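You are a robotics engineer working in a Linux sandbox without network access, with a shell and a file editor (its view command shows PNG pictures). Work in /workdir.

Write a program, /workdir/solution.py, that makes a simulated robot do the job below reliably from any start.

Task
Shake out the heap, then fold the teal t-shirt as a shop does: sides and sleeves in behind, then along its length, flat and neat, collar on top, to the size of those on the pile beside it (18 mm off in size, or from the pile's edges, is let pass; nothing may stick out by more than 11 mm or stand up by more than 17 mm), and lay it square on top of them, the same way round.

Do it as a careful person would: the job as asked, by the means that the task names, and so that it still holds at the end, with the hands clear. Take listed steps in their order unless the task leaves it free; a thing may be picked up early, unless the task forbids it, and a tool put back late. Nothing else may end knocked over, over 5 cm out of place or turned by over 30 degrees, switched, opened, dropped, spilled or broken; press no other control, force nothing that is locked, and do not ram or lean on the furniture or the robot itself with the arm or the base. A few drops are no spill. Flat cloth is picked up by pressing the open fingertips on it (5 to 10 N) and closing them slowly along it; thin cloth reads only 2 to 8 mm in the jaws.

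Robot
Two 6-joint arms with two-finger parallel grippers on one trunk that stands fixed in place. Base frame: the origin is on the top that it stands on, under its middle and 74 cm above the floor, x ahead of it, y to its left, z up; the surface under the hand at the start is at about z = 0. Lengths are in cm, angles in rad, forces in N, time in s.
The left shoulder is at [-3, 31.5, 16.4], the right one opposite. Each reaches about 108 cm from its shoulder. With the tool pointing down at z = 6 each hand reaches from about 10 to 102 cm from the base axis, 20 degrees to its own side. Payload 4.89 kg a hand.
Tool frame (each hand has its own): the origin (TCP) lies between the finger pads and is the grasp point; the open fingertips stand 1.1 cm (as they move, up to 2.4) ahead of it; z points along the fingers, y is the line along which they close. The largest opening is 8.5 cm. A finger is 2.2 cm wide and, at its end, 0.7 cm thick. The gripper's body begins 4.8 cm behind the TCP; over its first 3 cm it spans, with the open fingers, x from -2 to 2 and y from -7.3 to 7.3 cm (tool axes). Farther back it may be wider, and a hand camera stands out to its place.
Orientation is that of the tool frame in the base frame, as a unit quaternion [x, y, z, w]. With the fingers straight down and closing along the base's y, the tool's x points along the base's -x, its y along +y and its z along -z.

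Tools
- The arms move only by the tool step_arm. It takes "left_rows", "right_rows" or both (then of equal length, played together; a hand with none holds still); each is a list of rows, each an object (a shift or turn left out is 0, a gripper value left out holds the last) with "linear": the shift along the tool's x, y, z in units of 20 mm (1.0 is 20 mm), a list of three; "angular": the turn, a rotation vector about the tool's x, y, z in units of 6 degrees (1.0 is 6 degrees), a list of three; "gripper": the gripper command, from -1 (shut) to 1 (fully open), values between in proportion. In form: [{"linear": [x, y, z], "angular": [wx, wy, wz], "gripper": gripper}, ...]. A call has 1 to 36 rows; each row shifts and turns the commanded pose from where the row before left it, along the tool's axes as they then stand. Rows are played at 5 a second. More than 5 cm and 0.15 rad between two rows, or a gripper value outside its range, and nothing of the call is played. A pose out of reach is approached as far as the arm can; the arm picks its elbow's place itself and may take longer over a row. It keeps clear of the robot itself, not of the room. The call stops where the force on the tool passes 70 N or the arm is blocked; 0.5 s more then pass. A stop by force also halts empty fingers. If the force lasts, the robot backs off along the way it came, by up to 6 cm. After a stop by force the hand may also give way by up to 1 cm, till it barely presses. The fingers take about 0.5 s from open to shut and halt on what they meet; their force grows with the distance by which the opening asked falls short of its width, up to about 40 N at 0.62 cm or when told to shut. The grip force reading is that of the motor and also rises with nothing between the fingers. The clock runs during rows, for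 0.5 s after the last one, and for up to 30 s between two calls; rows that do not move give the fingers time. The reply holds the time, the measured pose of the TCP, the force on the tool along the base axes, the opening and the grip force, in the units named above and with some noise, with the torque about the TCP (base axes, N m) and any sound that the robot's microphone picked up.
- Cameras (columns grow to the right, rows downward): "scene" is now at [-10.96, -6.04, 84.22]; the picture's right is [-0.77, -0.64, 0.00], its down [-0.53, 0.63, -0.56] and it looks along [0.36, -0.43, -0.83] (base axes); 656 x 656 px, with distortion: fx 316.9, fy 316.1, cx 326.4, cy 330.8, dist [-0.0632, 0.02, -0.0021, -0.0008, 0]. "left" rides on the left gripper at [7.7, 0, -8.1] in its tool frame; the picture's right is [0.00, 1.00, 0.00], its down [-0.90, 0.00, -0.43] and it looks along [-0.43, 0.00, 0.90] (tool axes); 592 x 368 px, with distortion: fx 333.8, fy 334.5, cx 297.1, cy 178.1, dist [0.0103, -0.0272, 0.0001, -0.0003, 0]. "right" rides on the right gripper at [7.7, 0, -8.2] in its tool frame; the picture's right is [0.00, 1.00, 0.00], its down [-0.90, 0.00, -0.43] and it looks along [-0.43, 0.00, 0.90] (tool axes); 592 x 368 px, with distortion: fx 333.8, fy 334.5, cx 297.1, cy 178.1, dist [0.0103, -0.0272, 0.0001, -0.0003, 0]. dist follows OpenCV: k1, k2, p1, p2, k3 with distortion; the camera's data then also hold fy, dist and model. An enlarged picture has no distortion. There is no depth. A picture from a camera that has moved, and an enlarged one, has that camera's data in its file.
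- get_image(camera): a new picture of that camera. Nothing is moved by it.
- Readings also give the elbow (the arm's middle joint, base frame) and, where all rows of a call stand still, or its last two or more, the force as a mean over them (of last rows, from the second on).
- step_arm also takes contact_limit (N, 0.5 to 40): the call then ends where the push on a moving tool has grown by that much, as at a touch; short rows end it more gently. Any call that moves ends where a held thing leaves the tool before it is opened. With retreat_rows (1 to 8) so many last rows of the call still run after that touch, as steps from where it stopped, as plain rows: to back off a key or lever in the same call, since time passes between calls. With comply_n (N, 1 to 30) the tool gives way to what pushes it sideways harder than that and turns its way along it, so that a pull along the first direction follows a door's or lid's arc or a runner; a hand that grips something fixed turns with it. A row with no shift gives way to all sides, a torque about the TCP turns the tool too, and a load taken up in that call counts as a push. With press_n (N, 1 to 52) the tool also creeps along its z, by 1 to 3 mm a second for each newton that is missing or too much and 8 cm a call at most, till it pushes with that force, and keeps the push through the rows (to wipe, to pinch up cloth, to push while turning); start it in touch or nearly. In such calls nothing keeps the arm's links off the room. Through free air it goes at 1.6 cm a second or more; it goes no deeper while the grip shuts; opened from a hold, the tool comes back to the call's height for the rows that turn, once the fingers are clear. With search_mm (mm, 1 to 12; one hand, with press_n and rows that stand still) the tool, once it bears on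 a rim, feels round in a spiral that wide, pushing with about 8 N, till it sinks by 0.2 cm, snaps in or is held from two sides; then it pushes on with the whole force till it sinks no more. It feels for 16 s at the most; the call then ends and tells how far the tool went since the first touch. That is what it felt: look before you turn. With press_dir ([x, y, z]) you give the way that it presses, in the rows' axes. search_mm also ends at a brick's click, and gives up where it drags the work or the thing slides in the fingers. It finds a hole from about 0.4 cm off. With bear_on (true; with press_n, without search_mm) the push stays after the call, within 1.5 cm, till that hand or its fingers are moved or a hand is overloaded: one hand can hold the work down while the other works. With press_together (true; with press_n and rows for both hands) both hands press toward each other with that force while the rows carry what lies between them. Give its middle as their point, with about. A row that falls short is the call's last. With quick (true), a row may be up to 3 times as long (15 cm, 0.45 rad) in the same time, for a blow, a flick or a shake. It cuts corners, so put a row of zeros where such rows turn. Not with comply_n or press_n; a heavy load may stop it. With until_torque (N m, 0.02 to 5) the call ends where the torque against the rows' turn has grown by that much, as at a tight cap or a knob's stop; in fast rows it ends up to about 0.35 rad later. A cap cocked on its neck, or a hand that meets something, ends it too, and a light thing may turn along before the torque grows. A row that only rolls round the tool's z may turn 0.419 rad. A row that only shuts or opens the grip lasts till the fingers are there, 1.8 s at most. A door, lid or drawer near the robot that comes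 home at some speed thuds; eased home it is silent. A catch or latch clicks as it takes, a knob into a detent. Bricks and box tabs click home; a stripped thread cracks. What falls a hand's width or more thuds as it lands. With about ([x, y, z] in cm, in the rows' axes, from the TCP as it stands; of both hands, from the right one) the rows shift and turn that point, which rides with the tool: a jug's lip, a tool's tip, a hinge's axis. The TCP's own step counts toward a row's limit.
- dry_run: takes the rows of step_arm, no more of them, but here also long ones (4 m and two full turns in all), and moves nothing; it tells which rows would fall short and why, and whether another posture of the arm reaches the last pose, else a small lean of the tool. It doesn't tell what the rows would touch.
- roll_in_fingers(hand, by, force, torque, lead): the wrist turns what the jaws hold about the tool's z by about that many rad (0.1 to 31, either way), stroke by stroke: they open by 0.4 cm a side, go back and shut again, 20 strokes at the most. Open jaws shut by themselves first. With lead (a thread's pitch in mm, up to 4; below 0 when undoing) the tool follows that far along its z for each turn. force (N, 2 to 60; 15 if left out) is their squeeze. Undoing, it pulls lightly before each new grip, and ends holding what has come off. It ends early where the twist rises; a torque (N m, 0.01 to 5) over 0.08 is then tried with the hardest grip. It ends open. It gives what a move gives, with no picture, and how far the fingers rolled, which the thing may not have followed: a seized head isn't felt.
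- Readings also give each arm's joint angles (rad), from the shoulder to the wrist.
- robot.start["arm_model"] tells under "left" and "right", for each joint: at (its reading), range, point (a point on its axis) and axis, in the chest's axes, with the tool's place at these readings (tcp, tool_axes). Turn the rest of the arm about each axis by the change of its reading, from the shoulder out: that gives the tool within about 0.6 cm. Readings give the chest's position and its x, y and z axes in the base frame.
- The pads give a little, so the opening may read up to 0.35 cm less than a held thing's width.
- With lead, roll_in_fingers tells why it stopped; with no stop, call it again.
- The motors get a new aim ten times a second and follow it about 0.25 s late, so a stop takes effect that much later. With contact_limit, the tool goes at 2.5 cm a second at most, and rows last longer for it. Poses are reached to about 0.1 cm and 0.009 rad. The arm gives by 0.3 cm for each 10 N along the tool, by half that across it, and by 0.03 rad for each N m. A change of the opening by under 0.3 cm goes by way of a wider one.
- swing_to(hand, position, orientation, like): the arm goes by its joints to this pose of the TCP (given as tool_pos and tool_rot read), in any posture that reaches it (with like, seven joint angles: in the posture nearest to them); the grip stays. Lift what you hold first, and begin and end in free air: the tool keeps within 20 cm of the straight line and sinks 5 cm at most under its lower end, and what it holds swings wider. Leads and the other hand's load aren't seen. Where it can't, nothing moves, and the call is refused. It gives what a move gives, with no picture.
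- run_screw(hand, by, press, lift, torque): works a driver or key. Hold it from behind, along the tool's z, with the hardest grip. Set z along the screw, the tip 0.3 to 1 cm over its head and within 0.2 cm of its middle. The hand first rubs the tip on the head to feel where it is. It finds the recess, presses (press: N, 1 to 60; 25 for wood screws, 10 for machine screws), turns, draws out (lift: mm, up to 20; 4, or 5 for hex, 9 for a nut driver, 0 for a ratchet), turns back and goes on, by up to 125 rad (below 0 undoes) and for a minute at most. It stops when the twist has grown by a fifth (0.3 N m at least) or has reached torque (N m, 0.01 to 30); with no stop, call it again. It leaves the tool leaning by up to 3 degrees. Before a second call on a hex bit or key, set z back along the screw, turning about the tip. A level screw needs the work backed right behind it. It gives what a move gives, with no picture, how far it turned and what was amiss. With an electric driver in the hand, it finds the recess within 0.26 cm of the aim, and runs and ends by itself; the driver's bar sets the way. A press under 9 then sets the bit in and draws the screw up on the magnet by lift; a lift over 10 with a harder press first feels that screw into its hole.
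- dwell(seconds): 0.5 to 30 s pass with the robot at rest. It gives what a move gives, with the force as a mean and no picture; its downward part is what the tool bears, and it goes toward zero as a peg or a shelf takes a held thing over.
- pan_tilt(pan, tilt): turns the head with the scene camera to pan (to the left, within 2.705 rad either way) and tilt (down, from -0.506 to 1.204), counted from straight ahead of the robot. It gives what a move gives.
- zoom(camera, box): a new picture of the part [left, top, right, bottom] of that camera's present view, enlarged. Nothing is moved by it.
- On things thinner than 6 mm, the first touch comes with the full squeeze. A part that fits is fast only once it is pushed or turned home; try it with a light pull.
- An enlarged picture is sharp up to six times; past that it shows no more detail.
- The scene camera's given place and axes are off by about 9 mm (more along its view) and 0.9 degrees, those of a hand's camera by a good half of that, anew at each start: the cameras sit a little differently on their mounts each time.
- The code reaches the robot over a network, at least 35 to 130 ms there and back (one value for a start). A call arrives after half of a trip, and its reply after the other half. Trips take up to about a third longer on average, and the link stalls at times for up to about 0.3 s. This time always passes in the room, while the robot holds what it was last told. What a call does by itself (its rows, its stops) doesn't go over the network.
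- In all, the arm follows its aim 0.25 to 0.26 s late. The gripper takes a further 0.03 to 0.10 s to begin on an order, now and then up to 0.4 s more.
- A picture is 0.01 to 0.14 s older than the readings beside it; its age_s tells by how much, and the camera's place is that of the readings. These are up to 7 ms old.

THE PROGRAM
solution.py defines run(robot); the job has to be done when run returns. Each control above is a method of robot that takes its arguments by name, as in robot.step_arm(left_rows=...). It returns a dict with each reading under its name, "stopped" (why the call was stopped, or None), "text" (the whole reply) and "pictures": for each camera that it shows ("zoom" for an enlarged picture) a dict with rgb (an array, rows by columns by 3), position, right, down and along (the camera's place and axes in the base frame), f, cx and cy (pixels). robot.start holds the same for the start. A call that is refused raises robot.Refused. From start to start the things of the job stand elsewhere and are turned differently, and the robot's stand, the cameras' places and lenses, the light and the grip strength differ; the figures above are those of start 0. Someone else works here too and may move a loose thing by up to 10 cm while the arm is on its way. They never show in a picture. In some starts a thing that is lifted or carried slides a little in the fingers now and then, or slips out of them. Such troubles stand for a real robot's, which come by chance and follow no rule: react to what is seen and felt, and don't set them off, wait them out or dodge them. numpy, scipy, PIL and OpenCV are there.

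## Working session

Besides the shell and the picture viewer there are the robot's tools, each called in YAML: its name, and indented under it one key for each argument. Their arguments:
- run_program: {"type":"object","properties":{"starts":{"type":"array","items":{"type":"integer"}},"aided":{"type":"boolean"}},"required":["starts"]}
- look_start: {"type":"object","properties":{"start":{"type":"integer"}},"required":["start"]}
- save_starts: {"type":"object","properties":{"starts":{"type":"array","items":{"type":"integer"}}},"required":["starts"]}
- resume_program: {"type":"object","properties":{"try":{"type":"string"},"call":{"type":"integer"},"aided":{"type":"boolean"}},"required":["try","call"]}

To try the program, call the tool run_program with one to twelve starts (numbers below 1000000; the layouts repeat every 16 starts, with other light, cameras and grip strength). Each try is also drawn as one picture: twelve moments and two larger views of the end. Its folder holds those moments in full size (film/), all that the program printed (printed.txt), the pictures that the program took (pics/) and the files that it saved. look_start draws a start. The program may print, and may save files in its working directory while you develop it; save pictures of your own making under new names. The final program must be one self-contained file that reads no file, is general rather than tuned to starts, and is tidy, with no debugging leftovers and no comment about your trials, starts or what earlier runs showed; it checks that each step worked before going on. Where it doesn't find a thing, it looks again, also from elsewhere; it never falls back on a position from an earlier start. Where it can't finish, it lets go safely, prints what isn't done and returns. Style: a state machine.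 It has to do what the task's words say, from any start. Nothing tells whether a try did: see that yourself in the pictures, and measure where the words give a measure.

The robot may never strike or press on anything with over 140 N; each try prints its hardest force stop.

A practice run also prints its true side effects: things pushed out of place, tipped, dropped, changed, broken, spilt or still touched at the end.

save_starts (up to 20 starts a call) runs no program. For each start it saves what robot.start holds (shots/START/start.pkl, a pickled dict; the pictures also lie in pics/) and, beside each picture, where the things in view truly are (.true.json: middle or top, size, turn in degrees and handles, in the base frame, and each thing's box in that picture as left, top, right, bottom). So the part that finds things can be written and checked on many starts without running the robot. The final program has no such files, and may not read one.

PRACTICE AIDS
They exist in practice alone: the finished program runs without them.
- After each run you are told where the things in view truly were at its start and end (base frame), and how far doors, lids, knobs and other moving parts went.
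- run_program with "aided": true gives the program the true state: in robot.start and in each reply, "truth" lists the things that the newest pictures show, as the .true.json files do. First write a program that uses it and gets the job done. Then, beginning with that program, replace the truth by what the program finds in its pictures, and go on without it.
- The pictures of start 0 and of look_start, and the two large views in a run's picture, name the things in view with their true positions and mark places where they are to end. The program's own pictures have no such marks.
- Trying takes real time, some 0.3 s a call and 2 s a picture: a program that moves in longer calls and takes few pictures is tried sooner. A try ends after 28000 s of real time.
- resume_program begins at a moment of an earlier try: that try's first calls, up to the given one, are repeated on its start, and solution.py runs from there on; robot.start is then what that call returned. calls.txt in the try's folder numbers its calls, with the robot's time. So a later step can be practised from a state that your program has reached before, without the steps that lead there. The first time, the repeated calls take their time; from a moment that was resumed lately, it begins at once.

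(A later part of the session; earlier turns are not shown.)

```bash
cd /workdir && cat dev/p3_job.py
```

```text
# ------------------------------------------------------------- state machine

TABLE = Plan((2, -48), (70, 48), 0.25)
ROOM = Plan((-25, -100), (70, 100), 0.5)
OVERVIEW = (130, 150, 530, 480)
HANG_VIEW = (130, 20, 530, 420)
PILE_RIM = 0.4
BASE_RADIUS, MAST_RADIUS = 7.5, 5.0
FINGER_ROOM = 3.3
SPANS = {"hem": 31.4, "cuff": 51.3, "side": 35.3}
MOST_IN_A_ROW = {"hem": 2, "cuff": 1, "side": 2}
MOST_VISITS = {"survey": 4, "pick_up": 16, "shake_out": 36, "take_far_corner": 36, "spread": 45, "inspect": 90,
               "smooth_shoulders": 24, "stack": 6, "return_pile": 6, "recover": 25}


class Job:
    """Each state is a method that does one step, checks it and returns the next state."""

    def __init__(self, robot):
        self.worker = Worker(robot)
        self.random = np.random.default_rng(1)
        self.visits = Counter()
        self.resume = self.survey
        self.home = self.pile = self.pile_hand = None
        self.pile_moved = self.stacked = False
        self.holder, self.by_corner, self.span = None, False, None
        self.hangs = []
        self.shirt = self.centre = self.axis = self.piece = None
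        self.rehangs = self.smoothings = 0
        self.fault = None

    def run(self):
        state = self.survey
        while state:
            name = state.__name__
            self.visits[name] += 1
            if self.visits[name] > MOST_VISITS.get(name, 12):
                state = self.give_up
            print("%.0f s: %s" % (self.worker.reading["time_s"], state.__name__))
            try:
                state = state()
            except (Setback, self.worker.robot.Refused) as setback:
                print("  setback:", setback)
                state = self.recover

    # ---- looking

    def overview(self, z=0.5):
        shirt = see_shirt(self.worker.picture("scene", OVERVIEW), TABLE, z)
        if shirt is None:
            raise Setback("the shirt is not in front of the robot")
        return shirt

    def side_view(self, hand):
        self.worker.fast({hand: pose((43, SIDE[hand] * 26), 42, 90 * SIDE[hand], (0, -18 * SIDE[hand]))}).go()
        return self.worker.picture(hand)

    def views(self):
        """Pictures of the whole table, taken one at a time for as long as more are asked for."""
        yield self.worker.picture("scene")
        for hand in reversed(HANDS):
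            yield self.side_view(hand)
        for pan in (-0.9, 0.9):
            self.worker.call("pan_tilt", pan=pan, tilt=1.0)
            picture = self.worker.picture("scene")
            self.worker.call("pan_tilt", pan=0.0, tilt=1.1)
            yield picture

    def find(self, what, see, z):
        for picture in self.views():
            patch = see(picture, ROOM, z)
            if patch:
                return patch.centre
        raise Setback("the %s is nowhere to be seen" % what)

    def inward(self, hand, xy):
        """The way to lean over a place: ahead, or also inward where it lies close inside the arm's base."""
        away = xy - self.worker.base[hand]
        return -45 * SIDE[hand] if away[1] * SIDE[hand] < -12 and away[0] < 14 else 0

    def close_look(self, what, see, hand, xy, z):
        for _ in range(4):
            room = min(82, self.worker.side_wall[hand] - 17)
            place = np.clip(xy, (-4, -room), (self.worker.wall - 16, room))
            picture = self.worker.picture_from_above(hand, place, self.inward(hand, place), 20)
            patch = see(picture, Plan.around(xy, 30, 0.15), z)
            if patch is None:
                xy = self.find(what, see, z)
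            elif np.linalg.norm(patch.centre - xy) > 2.5:
                xy = patch.centre
            else:
                return patch
        raise Setback("no clear view of the " + what)

    def look_at_pile(self, xy):
        z = PILE_HEIGHT - 1
        pile = Box.fit(self.close_look("pile", see_pile, self.pile_hand, xy, z), X).grown(PILE_RIM)
        print("  pile:", pile)
        if self.pile_moved and abs(pile.width - self.home.width) + abs(pile.length - self.home.length) > 4:
            raise Setback("the pile is partly covered")
        self.pile = pile
        if not self.pile_moved:
            self.home = pile

    def measure(self, see, xy, z):
        """A rectangle as the mean of two opposite views, in which the camera's own errors cancel."""
        other = OTHER[self.pile_hand]
        self.worker.fast({other: ASIDE[other]})
        pictures = [self.worker.picture_from_above(self.pile_hand, xy, yaw, 13, 36) for yaw in (-90, 90)]
        patches = [see(picture, Plan.around(xy, 22, 0.12), z) for picture in pictures]
        if None in patches:
            raise Setback("what was to be measured is not there")
        boxes = [Box.fit(patch, X) for patch in patches]
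        collar = np.mean([collar_score(picture, box, z + 1) for picture, box in zip(pictures, boxes)])
        return Box.mean(boxes), collar, patches

    # ---- where the pile goes

    def lane(self):
        """The y along which the pile slides to and from its home, clear of the arm's base."""
        base = self.worker.base[self.pile_hand][1]
        offset = self.home.centre[1] - base
        return base + np.sign(offset) * max(abs(offset), self.pile.width / 2 + 10.2)

    def lane_end(self):
        return min(38.0, self.worker.wall - 27)

    def free_span(self):
        """The stretch of y in front of the robot that the pile leaves free."""
        span = [-34.0, 34.0]
        if self.pile_moved:
            side = SIDE[self.pile_hand]
            span[side > 0] = side * min(34.0, (side * self.pile.corners()[:, 1]).min())
        return span

    def pile_in_the_way(self):
        return (SIDE[self.pile_hand] * self.pile.corners()[:, 1]).min() < 25

    def in_front(self, xy):
        return abs(xy[1]) < 12

    def gate(self):
        """Places by which the pile gets between the arm's base and the corner of the folded shirt."""
        piece, pile, hand = self.piece, self.pile, self.pile_hand
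        out = SIDE[hand] * left_of(piece.axis)
        touching = piece.centre + (out * (piece.width + pile.width) - piece.axis * (piece.length + pile.length)) / 2
        room = np.linalg.norm(pile.moved(touching, piece.axis).corners() - self.worker.base[hand], axis=1).min() - BASE_RADIUS
        middle = touching + (out - piece.axis) * np.clip(0.4 * room, 1.0, 2.5)
        return [(xy, heading(piece.axis)) for xy in (middle + 10 * piece.axis + 1.5 * out, middle)]

    def slide_pile(self, goal, axis=X):
        hand, pile = self.pile_hand, self.pile
        mouth = np.array([self.lane_end() - 2, self.lane()])
        leaves, enters = (xy[0] < mouth[0] - 4 and abs(xy[1] - mouth[1]) < 8 for xy in (pile.centre, goal))
        path = []
        if leaves:
            swing = np.sign(mouth[1] - self.worker.base[hand][1]) * 0.35 * pile.length * abs(pile.axis[1])
            path += [(np.array([pile.centre[0] + 7, mouth[1] + swing]), 0.7 * heading(pile.axis)), (mouth, 0.0)]
        if self.in_front(goal) != self.in_front(pile.centre):
            path += self.gate()[::1 if self.in_front(goal) else -1]
        if enters:
            path += [(mouth, 0.0), (np.array([goal[0] + 6, mouth[1]]), 0.0)]
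        self.pile_moved = True
        self.worker.drag(hand, pile, path + [(goal, heading(axis))], toward(self.inward(hand, self.home.centre)))
        self.pile = pile.moved(goal, axis)

    # ---- states: getting ready

    def survey(self):
        worker = self.worker
        worker.call("pan_tilt", pan=0.0, tilt=1.1)
        worker.park()
        worker.wall = 45 + np.mean([table_end(worker.picture(h), np.array([45, SIDE[h] * 20]), X, 35) for h in HANDS])
        xy = self.find("pile", see_pile, PILE_HEIGHT)
        self.pile_hand = "left" if xy[1] > 0 else "right"
        side = SIDE[self.pile_hand]
        end = 40 + table_end(self.side_view(self.pile_hand), np.array([43, side * 40]), side * Y, 60)
        worker.side_wall[self.pile_hand] = end
        print("  table ends at x %.1f and y %.1f" % (worker.wall, side * end))
        self.look_at_pile(xy)
        self.resume = self.inspect
        return self.clear_table if self.pile_in_the_way() else self.pick_up

    def clear_table(self):
        """Slides the pile out of the space that the folding needs."""
        side = SIDE[self.pile_hand]
        if self.pile_moved:
            with suppress(Setback):
                self.look_at_pile(self.pile.centre)
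        y = side * min(max(side * self.lane(), 42), self.worker.side_wall[self.pile_hand] - self.pile.width / 2 - 2.6)
        self.slide_pile(np.array([self.lane_end() + 5, y]))
        self.look_at_pile(self.pile.centre)
        return self.pick_up if not self.visits["pick_up"] else self.inspect

    # ---- states: from a heap to a flat shirt

    def take_one(self, shirt, spots, bite, **options):
        """Pinches the first of the spots that a hand can get at, the free or nearer hand first."""
        worker = self.worker
        for xy, out in spots:
            for hand in sorted(set(HANDS) - worker.holding, key=lambda h: -SIDE[h] * xy[1]):
                away = xy - worker.base[hand]
                across = left_of(unit(away))
                grip = worker.grip_for(hand, xy, out if np.linalg.norm(away) > 26 else across * np.sign(across @ out), bite)
                off_pile = self.pile.beyond(xy)
                if not -1.5 < off_pile < bite + 1 and worker.can_pinch({hand: grip}):
                    worker.pinch({hand: grip}, shirt, PILE_HEIGHT * (off_pile < 0), **options)
                    return hand
        raise Setback("no corner of the shirt is in reach")

    def pick_up(self):
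        """Takes the heap by the sharpest corner that sticks out of it."""
        worker = self.worker
        worker.park()
        xy = self.find("shirt", see_shirt, 4.0)
        hand = "left" if xy[1] > 0 else "right"
        worker.park({OTHER[hand]: ASIDE[OTHER[hand]], hand: PARK[hand]})
        shirt = self.close_look("shirt", see_shirt, hand, xy, 2.0)
        doubt = 0.04 * (self.visits["pick_up"] - 1)
        corners = sorted(shirt.corners(), key=lambda c: c[2] + doubt * self.random.normal())
        spots = [c[:2] for c in corners] + [(shirt.points[self.pile.beyond(shirt.points).argmin()], X)]
        self.holder = self.take_one(shirt, spots, 4.0, thickness=2.0, hover=20)
        self.by_corner = False
        return self.shake_out

    def shake_out(self):
        """Shakes the shirt in one hand and draws it out along the table, so that its lowest corner lies farthest."""
        worker, hand = self.worker, self.holder
        side, lean = SIDE[hand], (0, 55 * SIDE[hand])
        ends = np.clip(np.add(self.free_span(), (8, -8)), -24, 24)
        start, end = ends[::side]
        worker.by([hand], z=9).fast({hand: pose((38, worker.at[hand][1]), 26), OTHER[hand]: ASIDE[OTHER[hand]]})
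        worker.fast({hand: pose((38, ends.mean() - 6 * side), 72, 0, lean)})
        worker.shake([hand], 14)
        worker.fast({hand: pose((35, start), 61, 0, lean)}).to({hand: pose((36, end), 2.5)}, step=9, turn=0.3).go()
        worker.check_hold()
        if self.pile_in_the_way():
            worker.release({hand: side * Y}, 2)
            worker.park()
            return self.clear_table
        return self.take_far_corner

    def take_far_corner(self):
        """The free hand takes the far corner. Two true corners are spread; else the shirt hangs by the new one."""
        worker, first = self.worker, self.holder
        shirt = self.overview()
        away = heading(-SIDE[first] * Y) + self.random.uniform(-20, 20)
        self.holder = self.take_one(shirt, [shirt.tip(toward(away + more)) for more in (0, 40, -40)], 3.0)
        if self.by_corner:
            self.hangs.append("corners")
            self.span = 60.0
            return self.spread
        worker.release({first: SIDE[first] * Y}, 2)
        self.by_corner = True
        return self.shake_out

    def spread(self):
        """Pulls the shirt taut between the hands, shakes it and lays it down."""
        worker, span = self.worker, self.span
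        self.smoothings = 0
        _, turn, apart = worker.pair()
        side = SIDE[self.pile_hand]
        middle = np.array([36, side * min(-1.5, side * self.free_span()[side > 0] - min(span, 56) / 2 - 5.5)])
        height = 57 if span < 45 else 49
        yaws = {h: 90 * round((worker.at[h][3] - turn) / 90) for h in HANDS}
        worker.by(HANDS, z=9).both(middle, height, width=min(span - 5, apart - 1), yaws=yaws).go()
        worker.both(middle, height, width=span + 5, step=0.5).go(contact_limit=2.5)
        worker.check_hold()
        width = worker.pair()[2] - 1
        worker.both(middle, height, width=width).shake(HANDS, 12)
        drop = np.interp(width, (40, 50, 60), (47.5, 38, 33))
        by_hem = self.hangs[-1] == "hem" and width < 38
        picture = worker.picture("scene", HANG_VIEW)
        front = colours(picture["rgb"], picture["cast"])[1].sum() > 40
        note("spread", self.hangs[-1], "width", width, "front", front)
        if by_hem and front and width > 29:
            self.lay_across(drop)
            return self.change_hands
        self.lay_ahead(middle[1], width, drop, by_hem)
        return self.inspect

    def lay_ahead(self, y, width, drop, by_hem):
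        """Lets the lower edge touch down near the robot, then lays the rest away from it."""
        worker = self.worker
        far = min(60, worker.wall - 8) if by_hem else min(19 + drop, 56, worker.wall - 10)
        near = max(far - drop - 2, 9.5 + 0.3 * max(width - 33, 0)), np.clip(y, -1.5, 1.5)
        worker.both(near, drop + 3, lean=(28, 0), step=4.8).wait().both(near, drop, lean=(28, 0))
        worker.both((far, y), 1.2, lean=(-12, 0), step=6)
        if by_hem:
            worker.release(every(HANDS, X))
        else:
            worker.release({h: X if abs(nearest(worker.at[h][3], 0, 180)) > 45 else SIDE[h] * Y for h in HANDS}, 2)
        worker.park()

    def lay_across(self, drop):
        worker = self.worker
        x = min(36, worker.wall - 26.5)
        worker.both((x, 7), drop + 3, -90, lean=(0, -12), step=9).wait(2).both((x, 7), drop, -90, lean=(0, -12))
        worker.both((x, 17), drop - 11, -90, lean=(0, -26), step=6)
        worker.both((x, -16), 1.2, -90, lean=(0, 22), step=6)
        worker.release(every(HANDS, -Y), 2.5)
        worker.park()

    def change_hands(self):
        """The hem lies crosswise; taken with the hands exchanged, the shirt hangs with its back to the robot."""
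        shirt = self.overview()
        hem = hem_handles(shirt, -Y)
        self.hangs.append("across")
        if hem and self.take_pair(shirt, "hem", *sorted(hem, key=lambda spot: spot[0][0])):
            return self.spread
        return self.inspect

    def inspect(self):
        """Sees how the shirt lies, and either starts folding or chooses where to take it next."""
        self.resume = self.inspect
        shirt = see_shirt(self.worker.picture("scene", OVERVIEW), TABLE)
< truncated lines 319-355 >
... or apart < 18 or self.pile.beyond(np.array([left[0], right[0]])).min() < 3:
            return False
        if not worker.can_pinch(grips):
            return False
        self.hangs.append(name)
        self.span = SPANS[name]
        worker.pinch(grips, shirt)
        return True

    def right_way_round(self, shirt, lie):
        """Whether the shirt lies face down in front of the robot, with the collar toward it."""
        self.shirt = shirt
        self.centre, self.axis = body_frame(shirt, lie)
        from_base = np.linalg.norm(self.centre - self.worker.base[self.pile_hand])
        return (shirt.front is None and self.axis[0] < -0.95 and abs(self.centre[1]) < 5.5 and from_base > 49.5
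                and 55.5 < self.centre[0] - HEM[1] < self.worker.wall - 2.5)

    def outward(self, hand):
        return -SIDE[hand] * left_of(self.axis)

    def creasing(self):
        """By how much the outline falls short of that of a smooth body with even shoulders."""
        def extent(d, offset):
            return (self.shirt.reach(self.centre, d, offset) - self.centre) @ d

        axis, outs = self.axis, [self.outward(h) for h in HANDS]
        if min(((self.shirt.outline - self.centre) @ out).max() for out in outs) < 15.5:
            return np.inf
        sides = [extent(out, v * axis) for out in outs for v in (-20, -12, -4, 1)]
        hem = [extent(-axis, 14 * out) for out in outs]
        shoulders = [extent(axis, 8.3 * out) for out in outs]
        slopes = [extent(axis, 12 * out) - extent(axis, 16 * out) for out in outs]
        faults = [16.4 - min(sides), 22.9 - min(hem), 22 - min(shoulders), np.ptp(shoulders) - 1.3, max(slopes) - 2.3]
        note("flat", self.centre, axis, "faults", np.array(faults))
        return max(faults)

    def sleeve_spot(self, out):
        """The point on the outline to take a sleeve by, a little below the shoulder's end."""
        offsets = self.shirt.outline - self.centre
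        along = (offsets @ self.axis)[(offsets @ (out + 0.3 * self.axis)).argmax()]
        return self.shirt.reach(self.centre, out, max(along - 1.8, 9) * self.axis)

    def smooth_shoulders(self):
        """Draws the sleeves apart on the table, which pulls the pleats out from between them."""
        worker, outs, lean = self.worker, {h: self.outward(h) for h in HANDS}, (18, 0)
        self.smoothings += 1
        worker.pinch({h: Grip(self.sleeve_spot(out), out, jaw_yaw(out, 0), worker.bite(2.6)) for h, out in outs.items()},
                     self.shirt)
        middle, turn, apart = worker.pair()
        worker.both(middle, 1.8, turn, lean=lean).go()
        worker.both(middle, 1.8, turn, np.clip(48, apart + 1, apart + 14), lean, step=0.5).go(contact_limit=2.5)
        note("smoothed", apart, worker.pair()[2])
        worker.both(middle, 1.3, turn, worker.pair()[2] - 0.6, lean)
        worker.release(outs, 2)
        worker.park()
        return self.inspect

    # ---- states: folding

    def fold_line(self):
        """How far from the middle the sides are folded; a little is left for the folds to ease out."""
        return self.pile.width / 2 - 0.4

    def fold_side(self, hand, taper):
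        """Folds in the side and sleeve by this hand, drawing the sleeve on until the fold is seen to be in place."""
        worker, shirt, centre, axis, other = self.worker, self.shirt, self.centre, self.axis, OTHER[hand]
        out, line, bite = self.outward(hand), self.fold_line(), worker.bite(2.5)
        grips = {hand: Grip(shirt.reach(centre, out, -20 * axis), out, jaw_yaw(out, 0), bite),
                 other: Grip(self.sleeve_spot(out), out, jaw_yaw(out, 180 * SIDE[hand]), bite)}
        if min((g.xy - centre) @ out for g in grips.values()) < line + 3:
            self.resume = self.inspect
            raise Setback("the side does not lie open")
        edges = worker.pinch(grips, shirt)
        ends = {h: edges[h] + out * (bite - 2 * ((g.xy - centre) @ out - line - 0.3)) for h, g in grips.items()}
        ends[hand] -= 2 * taper * out
        worker.arc(ends, {hand: 1.2, other: 1.4 if hand == "right" else 2.2}, 10)
        worker.go()
        seen = self.overview(0.8).edge - centre
        fold = seen[(abs(seen @ axis - 14) < 6) & (seen @ out > line - 2)] @ out
        excess = np.percentile(fold, 60) - line if len(fold) > 6 else 0.0
        note("excess", excess, len(fold))
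        worker.by([other], -out * np.clip(2 * excess - 0.5, 0, 5), step=2.5)
        worker.release(every(HANDS, -out))
        worker.fast({h: pose(worker.at[h][:2] + (12 * (h != hand), 12 * SIDE[h]), 28, g.yaw / 2) for h, g in grips.items()})
        worker.park()

    def fold_first_side(self):
        self.fold_side("right", 0.2)
        return self.check_first_side

    def check_first_side(self):
        self.resume = self.inspect
        self.shirt, out = self.overview(0.8), self.outward("right")
        distance, slope, bulge = self.shirt.side(self.centre, out, self.axis, (-21, 19))
        off = distance - self.fold_line()
        print("  first fold %.1f from its line, slope %.3f, bulge %.1f" % (off, slope, bulge))
        if abs(off) > 1.5 or abs(slope) > 0.075 or bulge > 1.0:
            raise Setback("the first side is not folded cleanly")
        self.centre, self.axis = self.centre + out * off, unit(self.axis + slope * out)
        self.resume = self.check_first_side
        return self.fold_second_side

    def fold_second_side(self):
        self.fold_side("left", 0.4)
        return self.check_strip

    def check_strip(self):
        self.resume = self.inspect
        self.shirt = self.overview(0.8)
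        strip = Box.fit(self.shirt, self.axis)
        print("  strip:", strip)
        if strip.length < 30:
            return self.check_piece
        if not -2.5 < strip.width - self.pile.width < 0.9 or strip.bulge > 1.4 or strip.length < 44:
            raise Setback("the sides are not folded cleanly")
        self.resume = self.check_strip
        return self.fold_length

    def corner_spots(self, shirt, box, d, inset):
        """For each hand the point on a folded piece's end toward d that lies the inset from its side."""
        spots = {}
        for hand in HANDS:
            out = left_of(d) * np.sign(left_of(d)[1]) * SIDE[hand]
            side = (shirt.reach(box.centre, out, d * (box.length / 2 - 5.5)) - box.centre) @ out
            spots[hand] = shirt.reach(box.centre, d, out * (side - inset))
        return spots

    def fold_length(self):
        """Folds the shoulders over onto the hem, which turns the collar up."""
        worker, shirt = self.worker, self.shirt
        strip = Box.fit(shirt, self.axis)
        axis, bite = strip.axis, worker.bite(3.4)
        hem, shoulders = ({h: Grip(xy, s * axis, jaw_yaw(axis, -90 * SIDE[h]), bite)
                           for h, xy in self.corner_spots(shirt, strip, s * axis, 2.2).items()} for s in (-1, 1))
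        ends = worker.locate(hem, shirt, thickness=0.6)
        worker.pinch(shoulders, shirt, thickness=0.6)
        start, end = worker.pair()[0], (ends["left"] + ends["right"]) / 2 + (bite + 0.3) * axis
        way = unit(end - start)
        mirrored = {h: worker.at[h][:2] + way * ((start + end - 2 * worker.at[h][:2]) @ way) for h in HANDS}
        worker.arc(mirrored, every(HANDS, 1.9), 12, -16 * X)
        worker.release(every(HANDS, -axis), 2.5)
        worker.park()
        return self.check_piece

    def check_piece(self):
        """Measures the shirt folded on the table; one that is not of the pile's size must be spread again."""
        self.resume = self.inspect
        self.piece, _, patches = self.measure(see_shirt, self.overview(1.3).centre, 1.0)
        print("  folded shirt:", self.piece)
        fault = self.fault_of(self.piece, patches, 0.3)
        if fault:
            raise Setback("the folded shirt " + fault)
        self.resume = self.check_piece
        return self.fetch_pile

    def fault_of(self, piece, patches, slack=0.0):
        """What is wrong with the folded shirt itself, if anything."""
        if not any(patch.front is not None and (patch.front - piece.centre) @ piece.axis < 0 for patch in patches):
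            return "does not lie collar up"
        if max(abs(piece.width - self.pile.width), abs(piece.length - self.pile.length)) > 1.8 + slack:
            return "is not of the pile's size"
        return "has an edge that sticks out" if piece.bulge > 1.1 + slack else None

    # ---- states: onto the pile

    def fetch_pile(self):
        """Slides the pile in between the robot and the folded shirt, where both hands reach it."""
        piece = self.piece
        goal = piece.centre - piece.axis * ((piece.length + self.pile.length) / 2 + FINGER_ROOM)
        goal += piece.axis * max(0, MAST_RADIUS + 0.6 + self.pile.length / 2 - goal @ piece.axis)
        self.look_at_pile(self.pile.centre)
        for _ in range(3):
            self.slide_pile(goal, piece.axis)
            top, collar, _ = self.measure(see_pile, goal, PILE_HEIGHT - 1)
            self.pile = top.grown(PILE_RIM)
            print("  pile:", self.pile)
            note("collar", collar, "goal", goal, heading(piece.axis))
            if collar < 0.8:
                print("  the pile's collar faces the robot, and the shirt cannot be drawn onto it that way")
                return self.give_up
            along, across = turned(self.pile.centre - goal, -np.radians(heading(piece.axis)))
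            if -2.5 < along < 0.7 and abs(across) < 1.3 and self.pile.axis @ piece.axis > 0.997:
                self.worker.park()
                return self.stack
        raise Setback("the pile did not come along")

    def stack(self):
        """Takes the folded shirt by its fold and draws it up onto the pile."""
        worker, pile = self.worker, self.pile
        shirt = self.overview(1.0)
        piece = Box.fit(shirt, X)
        if np.linalg.norm(piece.corners() - self.piece.corners(), axis=1).max() > 4.5:
            raise Setback("the folded shirt has been disturbed")
        axis, bite = piece.axis, worker.bite(3.2)
        grips = {h: Grip(xy, -axis, jaw_yaw(axis, -90 * SIDE[h]), bite)
                 for h, xy in self.corner_spots(shirt, piece, -axis, 2.4).items()}
        worker.pinch(grips, shirt, thickness=1.0, press=9)
        middle, turn, _ = worker.pair()
        held = np.mean([g.xy + bite * axis for g in grips.values()], 0) - piece.centre
        swing = heading(pile.axis) - heading(self.piece.axis)
        goal = pile.centre + turned(held, np.radians(heading(pile.axis) - heading(axis)))
        self.resume = self.check_stack
        worker.both(middle - axis, 7, turn, step=2.2)
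        worker.both(goal + 20 * pile.axis, 11, turn + swing, step=2.4)
        worker.both(goal + 10 * pile.axis, 11, turn + swing, step=2.4).go()
        worker.check_hold()
        worker.both(goal, PILE_HEIGHT + 1.2, turn + swing, lean=(12, 0), step=1.8)
        worker.release(every(HANDS, -pile.axis), 2)
        worker.park()
        return self.check_stack

    def on_pile(self):
        """What is wrong with the way that the shirt lies on the pile, if anything."""
        pile = self.pile
        top, _, patches = self.measure(see_shirt, pile.centre, PILE_HEIGHT + 1.0)
        edges = np.mean([pile.beyond(patch.outline).max() for patch in patches])
        edges = max(edges, abs(pile.beyond(top.corners())).max())
        print("  on the pile: %s; %.1f from the edges" % (top, edges))
        return self.fault_of(top, patches) or ("does not lie square on the pile" if edges > 1.8 else None)

    def check_stack(self):
        """A shirt that is not neat on the pile is folded anew."""
        self.resume = self.inspect
        self.fault = self.on_pile()
        if self.fault and self.visits["stack"] < 4:
            raise Setback("the shirt " + self.fault)
        self.stacked, self.resume = True, self.return_pile
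        self.push_pile_home()
        return self.finish

    def push_pile_home(self):
        hand, pile, worker = self.pile_hand, self.pile, self.worker
        lane = self.lane()
        if abs(lane - pile.centre[1]) > 3.5:
            back = Y * np.sign(pile.centre[1] - lane)
            ahead = np.clip(self.lane_end() - pile.centre[0], 0, 0.25 * abs(lane - pile.centre[1]))
            goal = np.array([pile.centre[0] + ahead, lane])
            edge = back * pile.width / 2 + X * (0.7 - pile.width / 2 * ahead / abs(lane - pile.centre[1]))
            path = np.linspace(pile.centre, goal, 20)
            passing = np.clip(abs(path[:, 1] - worker.base[hand][1]) - pile.width / 2 - 3, 0, None)
            path[:, 0] = np.maximum(path[:, 0], worker.base[hand][0] + BASE_RADIUS + 3.5 + pile.length / 2 - 0.7 * passing)
            worker.push(hand, [(centre + edge, heading(back)) for centre in path])
            self.locate_stack(goal)
        pile = self.pile
        goal = np.array([self.home.centre[0] + 1.0, lane])
        if pile.centre[0] - goal[0] > 2:
            path = [(pile.centre, heading(pile.axis)), (goal, np.clip(heading(self.home.axis), -8, 8) / 2)]
            worker.push(hand, [(centre + (pile.length / 2 + 1.2) * toward(angle), angle) for centre, angle in path])
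            self.locate_stack(goal)

    def locate_stack(self, xy):
        top = Box.fit(self.close_look("pile", see_shirt, self.pile_hand, xy, PILE_HEIGHT + 1.2), self.pile.axis)
        print("  pile:", top)
        self.pile = self.pile.moved(top.centre, top.axis)

    def return_pile(self):
        self.locate_stack(self.pile.centre)
        self.push_pile_home()
        return self.finish

    def finish(self):
        if np.linalg.norm(self.pile.centre - self.home.centre) > 4:
            raise Setback("the pile is not back in its place")
        self.worker.by([self.pile_hand], 10 * X, 6).go()
        print("Not done: the shirt %s." % self.fault if self.fault else "Done: the folded shirt lies square on the pile.")

    # ---- states: when things go wrong

    def recover(self):
        self.worker.let_go(PILE_HEIGHT * self.pile_moved)
        if min(self.worker.reading[h + "_opening"] for h in HANDS) < OPEN / 2:
            print("  a gripper no longer opens")
            return self.give_up
        return self.resume if self.worker.misses < 3 or self.resume == self.survey else self.inspect

    def give_up(self):
        """Lets go, and puts the pile back if it can."""
        try:
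            self.worker.let_go(PILE_HEIGHT * self.pile_moved)
            if self.pile_moved and not self.stacked:
                with suppress(Setback):
                    self.look_at_pile(self.pile.centre)
                self.slide_pile(self.home.centre)
                self.worker.park()
        except (Setback, self.worker.robot.Refused) as setback:
            print("  setback:", setback)
        print("Not done: " + ("the pile is not back in its place." if self.stacked else "the shirt is not folded and on the pile."))


def run(robot):
    Job(robot).run()
```

```bash
cd /workdir && sed -n 312,358p dev/p3_job.py; cat dev/dbg.py dev/e13.py dev/sub.py dev/build.sh
```

```text
            return self.spread
        return self.inspect

    def inspect(self):
        """Sees how the shirt lies, and either starts folding or chooses where to take it next."""
        self.resume = self.inspect
        shirt = see_shirt(self.worker.picture("scene", OVERVIEW), TABLE)
        if shirt is None or shirt.shown < 0.75 or shirt.area < 550:
            return self.pick_up
        if self.pile_in_the_way():
            return self.clear_table if self.pile.beyond(shirt.points).min() > 1 else self.pick_up
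        (flat_misfit, flat), (misfit, lie) = fit_lies(shirt)
        print("  misfit flat %.2f, folded once %.2f" % (flat_misfit, misfit))
        if flat_misfit < 1.35 and self.right_way_round(shirt, flat):
            if self.creasing() < 0.6 + 0.2 * min(self.rehangs, 4):
                return self.fold_first_side
            if self.smoothings < 2:
                return self.smooth_shoulders
            self.rehangs += 1
        if flat_misfit < 0.7:
            misfit, lie = flat_misfit, flat
        pairs = handle_pairs(shirt, lie if misfit < 0.7 else None, flat if flat_misfit < 1.25 else None)
        for name, *pair in pairs:
            if all(pair) and self.hangs[-MOST_IN_A_ROW[name]:] != [name] * MOST_IN_A_ROW[name]:
                left, right = sorted(pair, key=lambda spot: -spot[0][1])
                if self.take_pair(shirt, name, left, right) or self.take_pair(shirt, name, right, left):
                    return self.spread
        spots = [spot for _, *pair in pairs for spot in pair if spot]
        if misfit < 0.7 and not spots:
            normal = turned(X, lie[3])
            self.holder = self.take_one(shirt, [(shirt.reach(shirt.centre, -normal, 0 * X), -normal)], 3.0)
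            self.by_corner = False
            return self.shake_out
        away = 180 + self.random.uniform(-50, 50)
        spots += [shirt.tip(toward(away + more)) for more in (0, 45, -45, 90, -90)]
        self.holder, self.by_corner = self.take_one(shirt, spots, 3.0), True
        return self.shake_out

    def take_pair(self, shirt, name, left, right):
        """Pinches two handles, if the hands can get at them this way round."""
        worker = self.worker
        turn, apart = nearest(90 - heading(left[0] - right[0]), 0), np.linalg.norm(left[0] - right[0])
        grips = {h: worker.grip_for(h, *spot, later=turn) for h, spot in zip(HANDS, (left, right))}
        if abs(turn) > 115 or apart < 18 or self.pile.beyond(np.array([left[0], right[0]])).min() < 3:
            return False
        if not worker.can_pinch(grips):
            return False


# ---- development aids
import time, pickle, sys, builtins
np.set_printoptions(precision=2, suppress=True, linewidth=200)
_D=dict(log=None,n=0,t0=time.time(),calls=0)
def log(*a):
    if _D['log'] is None: _D['log']=open('log.txt','w')
    builtins.print(*a,file=_D['log'],flush=True)
def print(*a): builtins.print(*a); log('>>',*a)
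def note(*a): log('  -',*[('%.2f'%x if isinstance(x,(float,np.floating)) else x) for x in a])
_call=Arms.call
def _logged(s,name,**k):
    o=_call(s,name,**k); _D['calls']+=1
    fr=sys._getframe(1); names=[]
    while fr and len(names)<2:
        if fr.f_code.co_name not in('go','picture','<lambda>','<dictcomp>','<listcomp>','snap','_pic'): names.append(fr.f_code.co_name)
        fr=fr.f_back
    tag='<'.join(names); f=lambda v:' '.join('%.1f'%x for x in v); r=s.reading; _D['tag']=names[0]; _D['truth']=o.get('truth')
    if name not in('get_image','zoom'):
        log('#%d'%_D['calls'],tag,'t',r['time_s'],'r%.0f'%(time.time()-_D['t0']),*[f"| {f(s.measured(h)[:3])} F {f(r[h+'_force'])} o{r[h+'_opening']} g{r[h+'_grip_force']:.0f}" for h in HANDS if name!='step_arm' or h+'_rows' in k])
        for l in o['text'].split('\n'):
            if not l.startswith(('left_','right_','chest','head','time','left joints allow','right joints allow')) and l.strip(): log('    !',l[:220])
    return o
Arms.call=_logged
_picture=Arms.picture
def _pic(s,camera,box=None):
    p=_picture(s,camera,box); _D['n']+=1; nm='%03d_%s_%s'%(_D['n'],_D.pop('name',_D['tag']).replace('picture_from_',''),camera[0])
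    cv2.imwrite(nm+'.jpg',p['rgb'][...,::-1]); pickle.dump({**p,'truth':_D['truth'],'call':_D['calls'],'read':{a:v for a,v in s.reading.items() if a not in('pictures','arm_model')}},open(nm+'.pkl','wb'))
    log('   pic',nm,'#%d'%_D['calls']); return p
Arms.picture=_pic
def snap(arms,name,camera,box=None):
    _D['name']=name; return arms.picture(camera,box)
_jrun=Job.run
def _run(s):
    _D['job']=s; return _jrun(s)
Job.run=_run
_insp=Job.inspect
def inspect(s):
    return s.give_up if s.worker.reading['time_s']>_D.get('cap',300) else _insp(s)
Job.inspect=inspect
MOST_VISITS['recover']=8
def tlog(tag):
    for t in _D.get('truth') or []: log('  T',tag,t['name'][:12],*[str(t[k]).replace(' ','') for k in t if k not in('name','box')])
_hold=Worker.check_hold
def _h(s):
    f=sys._getframe(1)
    if 'stack' in (f.f_code.co_name,f.f_back.f_code.co_name): snap(s,'stack_'+f.f_code.co_name,'scene',HANG_VIEW if f.f_code.co_name=='stack' else OVERVIEW)
    return _hold(s)
Worker.check_hold=_h
_meas=Job.measure
def _m(s,*a):
    r=_meas(s,*a); tlog('measure'); return r
Job.measure=_m

# ---- experiment aids
_D['cap']=340
def profile(j,xy,z,name):
    w=j.worker; h='left'; yaw=35; d=toward(yaw)
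    w.fast({h:pose(np.array(xy)+17*d,z+16,yaw,45*d)},{h:OPEN}).go(); snap(w,name,h); w.park()
_op=Job.on_pile
def on_pile(s):
    profile(s,s.pile.centre,4,'profile'); return _op(s)
Job.on_pile=on_pile
_fin=Job.finish
def finish(s):
    snap(s.worker,'end',s.pile_hand); tlog('end'); return _fin(s)
Job.finish=finish
def sub(f,a,b):
    f='/workdir/dev/'+{'0':'p0_head.py','1':'p1_see.py','2':'p2_skill.py','3':'p3_job.py'}.get(f,f)
    s=open(f).read(); assert s.count(a)==1,(f,s.count(a),a); open(f,'w').write(s.replace(a,b))
def between(f,a,b,new):
    f='/workdir/dev/'+{'0':'p0_head.py','1':'p1_see.py','2':'p2_skill.py','3':'p3_job.py'}.get(f,f)
    s=open(f).read(); assert s.count(a)==1,(f,s.count(a),a); i=s.index(a); j=s.index(b,i+1) if b else len(s); open(f,'w').write(s[:i]+new+s[j:])
#!/bin/bash
cd /workdir; cat dev/p0_head.py dev/p1_see.py dev/p2_skill.py dev/p3_job.py dev/dbg.py "$@" > solution.py; python3 -m py_compile solution.py && wc -l solution.py
```

```bash
cd /workdir && cat dev/p1_see.py
```

```text
# -------------------------------------------------------------------- seeing

WOOD = np.array([0.24, -0.42])


def project(picture, points):
    ray = points - picture["position"]
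    depth = ray @ picture["along"]
    seen = depth > 0.5 * np.linalg.norm(ray, axis=-1)
    x, y = (ray @ picture[axis] / np.where(seen, depth, 1e3) for axis in ("right", "down"))
    if picture.get("dist") is not None:
        k1, k2, p1, p2, k3 = picture["dist"]
        r = x * x + y * y
        scale = 1 + k1 * r + k2 * r ** 2 + k3 * r ** 3
        x, y = (x * scale + 2 * p1 * x * y + p2 * (r + 2 * x * x),
                y * scale + 2 * p2 * x * y + p1 * (r + 2 * y * y))
    pixels = np.stack([picture["f"] * x + picture["cx"], picture.get("fy", picture["f"]) * y + picture["cy"]], -1)
    return np.where(seen[..., None], pixels, -9).astype(np.float32)


class Plan:
    """A level grid onto which pictures are redrawn as if seen from straight above."""

    def __init__(self, low, high, cell):
        self.low, self.cell = np.array(low, float), cell
        self.xy = np.stack(np.meshgrid(*(np.arange(a, b, cell) for a, b in zip(low, high)), indexing="ij"), -1)

    @classmethod
    def around(cls, xy, radius, cell):
        return cls(np.subtract(xy, radius), np.add(xy, radius + 1e-6), cell)

    def view(self, picture, z):
        pixels = project(picture, np.dstack([self.xy, np.full(self.xy.shape[:2], z)]))
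        return cv2.remap(picture["rgb"], pixels[..., 0], pixels[..., 1], cv2.INTER_LINEAR)

    def sample(self, field, xy):
        return ndimage.map_coordinates(field, np.moveaxis((xy - self.low) / self.cell, -1, 0), order=1, mode="nearest")

    def distance(self, mask):
        """Distance to the mask's outline, below zero inside it."""
        inside, outside = (cv2.distanceTransform(m.astype(np.uint8), cv2.DIST_L2, cv2.DIST_MASK_PRECISE)
                           for m in (mask, ~mask))
        return np.clip(np.where(mask, 0.5 - inside, outside - 0.5) * self.cell, -99, 99)


def chroma(rgb, cast=(0.0, 0.0)):
    """Red and blue against green, on a log scale, and the green itself."""
    red, green, blue = np.moveaxis(cv2.GaussianBlur(rgb.astype(np.float32), (0, 0), 0.8) + 2, -1, 0)
    return np.log(red / green) - cast[0], np.log(blue / green) - cast[1], green


def colour_cast(picture):
    """How far this camera's colours are off, judged by the wood in front of the robot."""
    red, blue, _ = chroma(Plan((15, -40), (54, 40), 0.5).view(picture, 0))
    wood = (red > 0.06) & (red < 0.42) & (blue < -0.2)
    return np.array([np.median(red[wood]), np.median(blue[wood])]) - WOOD if wood.sum() > 200 else np.zeros(2)


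def morph(mask, operation, size):
    return cv2.morphologyEx(mask.astype(np.uint8), operation, np.ones((size, size), np.uint8)) > 0


def main_parts(mask):
    labels, count = ndimage.label(morph(mask, cv2.MORPH_OPEN, 3))
    sizes = np.bincount(labels.ravel())[1:]
    return np.isin(labels, 1 + np.flatnonzero(sizes > 0.08 * sizes.max())) if count else labels > 0


def colours(rgb, cast):
    """Masks of the teal shirt, of the yellow print on its front, of the pile's orange top and of bare wood."""
    red, blue, green = chroma(rgb, cast)
    teal = morph(main_parts((red + blue < -0.46) & (red < -0.3)), cv2.MORPH_DILATE, 5) & (red < -0.15)
    yellow = np.zeros_like(teal)
    if teal.any():
        bright = green > 1.18 * np.median(green[teal])
        labels, _ = ndimage.label(morph(bright & (blue < -0.64) & (red > -0.05) & (red < 0.38), cv2.MORPH_OPEN, 3))
        yellow = np.isin(labels, labels[morph(teal, cv2.MORPH_DILATE, 7) & (labels > 0)])
        teal = ndimage.binary_fill_holes(morph(teal | yellow, cv2.MORPH_CLOSE, 5))
    orange = (red > 0.38) & (red - blue > 0.96) & ~teal
    if orange.any():
        orange = main_parts(orange & (red > np.percentile(red[orange], 70) - 0.14))
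    return teal, yellow, ndimage.binary_fill_holes(orange), (red > 0.1) & (blue < -0.22) & ~teal & ~orange


class Patch:
    """What a picture shows of a thing, in plan. Its edge is the part of its outline that nothing hides."""

    def __init__(self, plan, mask, ground):
        self.plan, self.mask = plan, mask
        self.points = plan.xy[mask]
        self.area = len(self.points) * plan.cell ** 2
        self.centre = self.points.mean(0)
        self.outside = plan.distance(mask)
        self.off_ground = plan.distance(ground)
        contours = cv2.findContours(mask.astype(np.uint8), cv2.RETR_EXTERNAL, cv2.CHAIN_APPROX_NONE)[0]
        self.outline = np.vstack(contours)[:, 0, ::-1] * plan.cell + plan.low
        self.edge = self.outline[plan.sample(self.off_ground, self.outline) < 0.9]
        self.shown = len(self.edge) / len(self.outline)
        self.front = None

    def reach(self, origin, d, offset):
        """The outline's farthest point along d, on the line that passes the origin at that offset."""
        across = unit(offset) if np.any(offset) else left_of(d)
        near = self.outline[abs((self.outline - origin - offset) @ across) < 1.1]
        if not len(near):
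            raise Setback("the shirt is not where it was laid")
        return origin + offset + d * ((near - origin) @ d).max()

    def tip(self, d):
        """The outline's farthest point along d, and the way that it points."""
        along = self.outline @ d
        farthest = self.outline[along.argmax()]
        tip = self.outline[(along > along.max() - 0.4) & (np.linalg.norm(self.outline - farthest, axis=1) < 3)].mean(0)
        return tip, unit(tip - self.points[np.linalg.norm(self.points - tip, axis=1) < 6].mean(0))

    def corners(self):
        """Tips all round, with the share of their surroundings that the thing covers."""
        tips = [self.tip(toward(angle)) for angle in range(0, 360, 15)]
        return [(xy, out, (np.linalg.norm(self.points - xy, axis=1) < 5).sum() * self.plan.cell ** 2 / (25 * np.pi))
                for xy, out in tips]

    def side(self, origin, out, axis, span):
        """A line through the outline on that side: its distance at the origin, its slope and the worst bulge."""
        stations = np.arange(*span, 1.5)
        distances = np.array([(self.reach(origin, out, axis * v) - origin) @ out for v in stations])
        undented = distances > np.percentile(distances, 70) - 2.2
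        stations, distances = stations[undented], distances[undented]
        slope, distance = np.polyfit(stations, distances, 1)
        return distance, slope, (distances - distance - slope * stations).max()


def see_shirt(picture, plan, z=0.5):
    teal, yellow, orange, wood = colours(plan.view(picture, z), picture["cast"])
    if teal.sum() * plan.cell ** 2 < 8:
        return None
    shirt = Patch(plan, teal, wood | orange)
    if yellow.sum() * plan.cell ** 2 > 1.5:
        shirt.front = plan.xy[yellow].mean(0)
    return shirt


def see_pile(picture, plan, z):
    _, _, orange, wood = colours(plan.view(picture, z), picture["cast"])
    return Patch(plan, orange, wood) if orange.sum() * plan.cell ** 2 > 25 else None


def table_end(picture, origin, d, farthest):
    """How far from the origin the wood ends along d, or the farthest if it goes on."""
    steps = np.arange(0, farthest, 0.25)
    xy = origin + steps[:, None, None] * d + np.arange(-14, 14, 0.5)[:, None] * left_of(d)
    pixels = project(picture, np.dstack([xy, np.zeros(xy.shape[:2])]))
    red, blue, _ = chroma(cv2.remap(picture["rgb"], pixels[..., 0], pixels[..., 1], cv2.INTER_LINEAR), picture["cast"])
    wood = ((red - blue > 0.54) & (red > 0.12)).mean(1) > 0.12
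    ends = np.flatnonzero(morph(wood[:, None], cv2.MORPH_OPEN, 7))
    return steps[ends[-1]] if len(ends) else 0.0


class Box:
    """The rectangle that a folded piece fills; bulge tells how far anything sticks out of its sides."""

    def __init__(self, centre, axis, width, length, bulge=0.0):
        self.centre, self.axis, self.width, self.length, self.bulge = centre, axis, width, length, bulge

    @classmethod
    def fit(cls, patch, axis):
        """The rectangle whose axis lies nearest to the given one; a corner of the patch may be hidden."""
        def gaps(angle):
            outline = turned(patch.outline, -np.radians(angle))
            return np.minimum(abs(outline - np.percentile(outline, (4, 96), axis=0)[:, None]).min((0, 2)), 1).sum()

        centre, axis = patch.centre, toward(nearest(min(range(90), key=gaps), heading(axis), 90))
        for _ in range(2):
            along, across = (patch.outline - centre) @ axis, (patch.outline - centre) @ left_of(axis)
            first, last = np.percentile(along, (1, 99))
            centre, length = centre + axis * (first + last) / 2, last - first
            left, right = (patch.side(centre, s * left_of(axis), axis, (-0.36 * length, 0.36 * length)) for s in (1, -1))
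            bulge = max(across.max() - left[0], -across.min() - right[0])
            centre = centre + left_of(axis) * (left[0] - right[0]) / 2
            axis = unit(axis + left_of(axis) * (left[1] - right[1]) / 2)
        return cls(centre, axis, left[0] + right[0], length, bulge)

    @classmethod
    def mean(cls, boxes):
        parts = [np.mean([getattr(b, name) for b in boxes], 0) for name in ("centre", "axis", "width", "length", "bulge")]
        return cls(parts[0], unit(parts[1]), *parts[2:])

    def grown(self, rim):
        return Box(self.centre, self.axis, self.width + 2 * rim, self.length + 2 * rim, self.bulge)

    def moved(self, centre, axis):
        return Box(np.asarray(centre, float), axis, self.width, self.length)

    def beyond(self, xy):
        """How far points lie outside the rectangle; below zero inside it."""
        offset = xy - self.centre
        return np.maximum(abs(offset @ self.axis) - self.length / 2, abs(offset @ left_of(self.axis)) - self.width / 2)

    def corners(self):
        return np.array([self.centre + (a * self.length * self.axis + b * self.width * left_of(self.axis)) / 2
                         for a in (1, -1) for b in (1, -1)])

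    def __str__(self):
        return "%.1f x %.1f at (%.1f, %.1f) heading %.0f, bulge %.1f" % (
            self.width, self.length, *self.centre, heading(self.axis), self.bulge)


def collar_score(picture, box, z):
    """How much more the seams of a collar show at the box's forward end than at the other; above 1 if it is there."""
    plan = Plan.around(box.centre, 18, 0.15)
    shade = np.log(chroma(plan.view(picture, z))[2])
    seams = np.minimum(abs(cv2.GaussianBlur(shade, (0, 0), 1.5) - cv2.GaussianBlur(shade, (0, 0), 5)), 0.04)
    along, across = (plan.xy - box.centre) @ box.axis, (plan.xy - box.centre) @ left_of(box.axis)
    ahead, behind = (seams[(abs(s * along - box.length / 2 + 5.5) < 3) & (abs(across) < 5)].mean() for s in (1, -1))
    return ahead / behind


# A t-shirt's outline about its middle: across, and from the hem toward the collar.
HEM, ARMPIT, CUFF_LOW, CUFF_TOP, NECK = np.array([[17.6, -23.9], [17.6, 5.4], [21.4, 4.6], [26.6, 14.2], [5.8, 24.2]])
HALF_OUTLINE = np.array([HEM, ARMPIT, CUFF_LOW, CUFF_TOP, NECK])
PATTERN = np.vstack([HALF_OUTLINE, [[0, 23.5]], HALF_OUTLINE[::-1] * (-1, 1)])
PATTERN_RIM = np.vstack([np.linspace(a, b, max(1, round(np.linalg.norm(b - a) / 3)), endpoint=False)
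                         for a, b in zip(PATTERN, np.roll(PATTERN, -1, 0))])
PATTERN_PLAN = Plan.around((0, 0), 70, 0.2)
PATTERN_DISTANCE = PATTERN_PLAN.distance(cv2.fillPoly(
    np.zeros(PATTERN_PLAN.xy.shape[:2], np.uint8),
    [np.round((PATTERN - PATTERN_PLAN.low)[:, ::-1] / PATTERN_PLAN.cell).astype(np.int32)], 1) > 0)
PRINT = np.array([[0, 7.0]])
ROLL = 0.8
# Places to hold it by: the corner, the point on the edge beside it, and the way out of the cloth there.
HANDLES = {
    "hem": (HEM, HEM - 1.9 * X, -Y),
    "side": (HEM, HEM + 2 * Y, X),
    "cuff": (CUFF_TOP, CUFF_TOP + 2 * unit(CUFF_LOW - CUFF_TOP), unit(CUFF_TOP - NECK)),
}


def laid(lie, uv):
    """Where pattern points come to lie, and how far they are on the unfolded side of the fold.

    A lie is x, y, turn (rad), the fold's normal (rad) and the fold's distance from the origin.
    """
    lie = np.asarray(lie)[..., None, :]
    normal = turned(X, lie[..., 3])
    xy = turned(uv, lie[..., 2]) + lie[..., :2]
    depth = (xy * normal).sum(-1) - lie[..., 4]
    return xy - 2 * np.minimum(depth, 0)[..., None] * normal, depth


def layers(lie, xy):
    """Distances of table points from the part that lies as it is, from the part folded over, and from the fold."""
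    lie = np.asarray(lie)[..., None, :]
    normal = turned(X, lie[..., 3])
    depth = (xy * normal).sum(-1) - lie[..., 4]
    kept, folded = (PATTERN_PLAN.sample(PATTERN_DISTANCE, turned(p - lie[..., :2], -lie[..., 2]))
                    for p in (xy, xy - 2 * depth[..., None] * normal))
    return kept, folded, depth


def misfits(lie, shirt, edge):
    kept, folded, depth = layers(lie, edge)
    rim, rim_depth = laid(lie, PATTERN_RIM)
    in_view = (shirt.plan.sample(shirt.off_ground, rim) < 1.5) & (abs(rim_depth) > 1.5)
    parts = [np.maximum(np.minimum(kept, folded), ROLL - depth),
             np.maximum(shirt.plan.sample(shirt.outside, rim), 0) * in_view]
    if shirt.front is not None:
        stray = np.linalg.norm(laid(lie, PRINT)[0] - shirt.front, axis=-1)
        parts.append(np.repeat(np.maximum(stray - 4.5, 0), len(edge) // 8, -1))
    return np.concatenate(parts, -1)


def fit_lies(shirt):
    """The flat lie and the once-folded lie that explain the outline best, each with its misfit."""
    edge = shirt.edge[np.linspace(0, len(shirt.edge) - 1, 110).astype(int)]
    turns = np.radians(np.arange(0, 360, 12))

    def cost(lie, points):
        return np.mean(np.sqrt(1 + np.minimum(misfits(lie, shirt, points) ** 2, 64)) - 1, -1)

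    def refined(lie, free):
        steps = np.diag([0.1, 0.1, 0.004, 0.002, 0.1])[:free]

        def slopes(x):
            ahead, behind = (misfits(np.r_[x, lie[free:]] + s * steps, shirt, edge) for s in (1, -1))
            return ((ahead - behind) / (2 * steps.sum(1)[:, None])).T

        x = optimize.least_squares(lambda x: misfits(np.r_[x, lie[free:]], shirt, edge), lie[:free], slopes,
                                   loss="soft_l1", x_scale=[1, 1, 0.04, 0.04, 1][:free], max_nfev=25).x
        return cost(np.r_[x, lie[free:]], edge), np.r_[x, lie[free:]]

    def best(guesses, count, free):
        chosen = []
        for lie in guesses[np.argsort(cost(guesses, edge[::3]))[:60]]:
            if len(chosen) < count and all(abs(nearest(lie[2] - c[2], 0, 2 * np.pi)) > 0.3 for c in chosen):
                chosen.append(lie)
        return [refined(lie, free) for lie in chosen]

    flat = best(np.array([[*shirt.centre, turn, 0, -200] for turn in turns]), 2, 3)
    folded = []
    hull = cv2.approxPolyDP(cv2.convexHull(shirt.outline.astype(np.float32)), 1.2, True)[:, 0].astype(float)
    for a, b in sorted(zip(hull, np.roll(hull, -1, 0)), key=lambda ends: -np.linalg.norm(ends[1] - ends[0]))[:3]:
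        along = unit(b - a)
        normal = left_of(along) * np.sign(left_of(along) @ (shirt.centre - a))
        foot = a + along * (along @ (shirt.centre - a))
        folded += best(np.array([[*(foot + along * i + normal * j), turn, np.radians(heading(normal)), normal @ a - ROLL]
                                 for i in range(-9, 10, 3) for j in range(0, 25, 3) for turn in turns]), 4, 5)
    return [min(fits, key=lambda fit: fit[0]) for fits in (flat, folded)]


def body_frame(shirt, lie):
    """Middle of a flat shirt and the way to its collar, going by the body alone, since sleeves lie as they like."""
    def distances(x, points):
        return PATTERN_PLAN.sample(PATTERN_DISTANCE, turned(points - x[:2], -x[2]))

    x = lie[:3]
    for _ in range(3):
        u, v = turned(shirt.edge - x[:2], -x[2]).T
        body = shirt.edge[((v > -19) & (v < 3)) | ((abs(v) > 17) & (abs(u) < 14))]
        x = optimize.least_squares(distances, x, "3-point", loss="soft_l1", f_scale=0.3, x_scale=[1, 1, 0.05],
                                   args=(body,)).x
    return x[:2], turned(Y, x[2])


def find_handle(shirt, lie, name, mirror, inset=0.0):
    """The point on the outline at a handle and the way out there; None if other cloth lies over or under it."""
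    corner, point, out = (np.multiply(v, (mirror, 1)) for v in HANDLES[name])
    point = point + inset * unit(point - corner)
    (corner, point, inner, deep), depth = laid(lie, np.array([corner, point, point - out, point - 4 * out]))
    if abs(depth[1]) < 7:
        along = left_of(turned(X, lie[3]))
        tip, out = shirt.tip(along * np.sign(along @ (point - shirt.centre)))
        return (tip, out) if np.linalg.norm(tip - point) < 9 else None
    kept, folded, _ = layers(lie, np.array([point, deep]))
    near = shirt.outline[np.linalg.norm(shirt.outline - point, axis=1) < (3 if inset else 6.5)]
    if (folded if depth[1] > 0 else kept).min() < 0.5 or len(near) < 8:
        return None
    out = unit(point - inner)
    if not inset:
        point = point + near[(near @ unit(out + unit(corner - point))).argmax()] - corner
    ahead = near[abs((near - point) @ left_of(out)) < 0.8]
    return point + out * ((ahead - point) @ out).max(initial=0), out


def hem_direction(shirt):
    """The way to an end of the outline that is as wide and as square as a hem; None if there is no such end."""
    rim = np.array([(0, u) for u in range(-15, 16, 3)] + [(-v, s * HEM[0]) for s in (1, -1) for v in range(3, 22, 3)])

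    def misfit(angle):
        along, across = turned(shirt.outline, -np.radians(angle)).T
        near = across[along > along.max() - 8]
        middle = np.array([along.max() - 0.4, (near.max() + near.min()) / 2])
        return abs(shirt.plan.sample(shirt.outside, turned(middle + rim, np.radians(angle)))).mean()

    angle = min(range(0, 360, 2), key=misfit)
    return toward(angle) if misfit(angle) < 0.9 else None


def hem_handles(shirt, d):
    """Handles beside the two corners at the outline's end toward d; none unless these are a hem's width apart."""
    corners = [shirt.tip(unit(d + 0.7 * s * left_of(d)))[0] for s in (1, -1)]
    if not 24 < np.linalg.norm(corners[0] - corners[1]) < 39:
        return []
    handles = []
    for corner, other in zip(corners, corners[::-1]):
        ring = shirt.outline[abs(np.linalg.norm(shirt.outline - corner, axis=1) - 7) < 0.5]
        along = unit(ring[(ring @ unit(other - corner)).argmax()] - corner)
        out = left_of(along) * np.sign(left_of(along) @ d)
        near = shirt.outline[np.linalg.norm(shirt.outline - corner, axis=1) < 4]
        point = corner + 1.9 * along
        handles.append((point + out * ((near - point) @ out)[abs((near - point) @ along) < 0.8].max(initial=0), out))
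    return handles


def handle_pairs(shirt, lie, rough_lie):
    """Named pairs of handles to hang the shirt by, the most promising first; a covered handle is None."""
    if rough_lie is not None:
        d = -turned(Y, rough_lie[2])
    else:
        d = hem_direction(shirt) if lie is None else None
    end = [] if d is None else hem_handles(shirt, d)
    if lie is None:
        return [("hem", *end)] if end else []
    hem, side, cuff = ([find_handle(shirt, lie, name, mirror) for mirror in (1, -1)] for name in ("hem", "side", "cuff"))
    beside = [spot or find_handle(shirt, lie, "hem", mirror, 3.5) or find_handle(shirt, lie, "hem", mirror, 7)
              for spot, mirror in zip(hem, (1, -1))]
    sides = sorted(zip(side, cuff), key=lambda pair: sum(spot[0][0] for spot in pair if spot))
    return [("hem", *hem), ("hem", *(end or [None])), ("cuff", *cuff), *(("side", *pair) for pair in sides), ("hem", *beside)]
```

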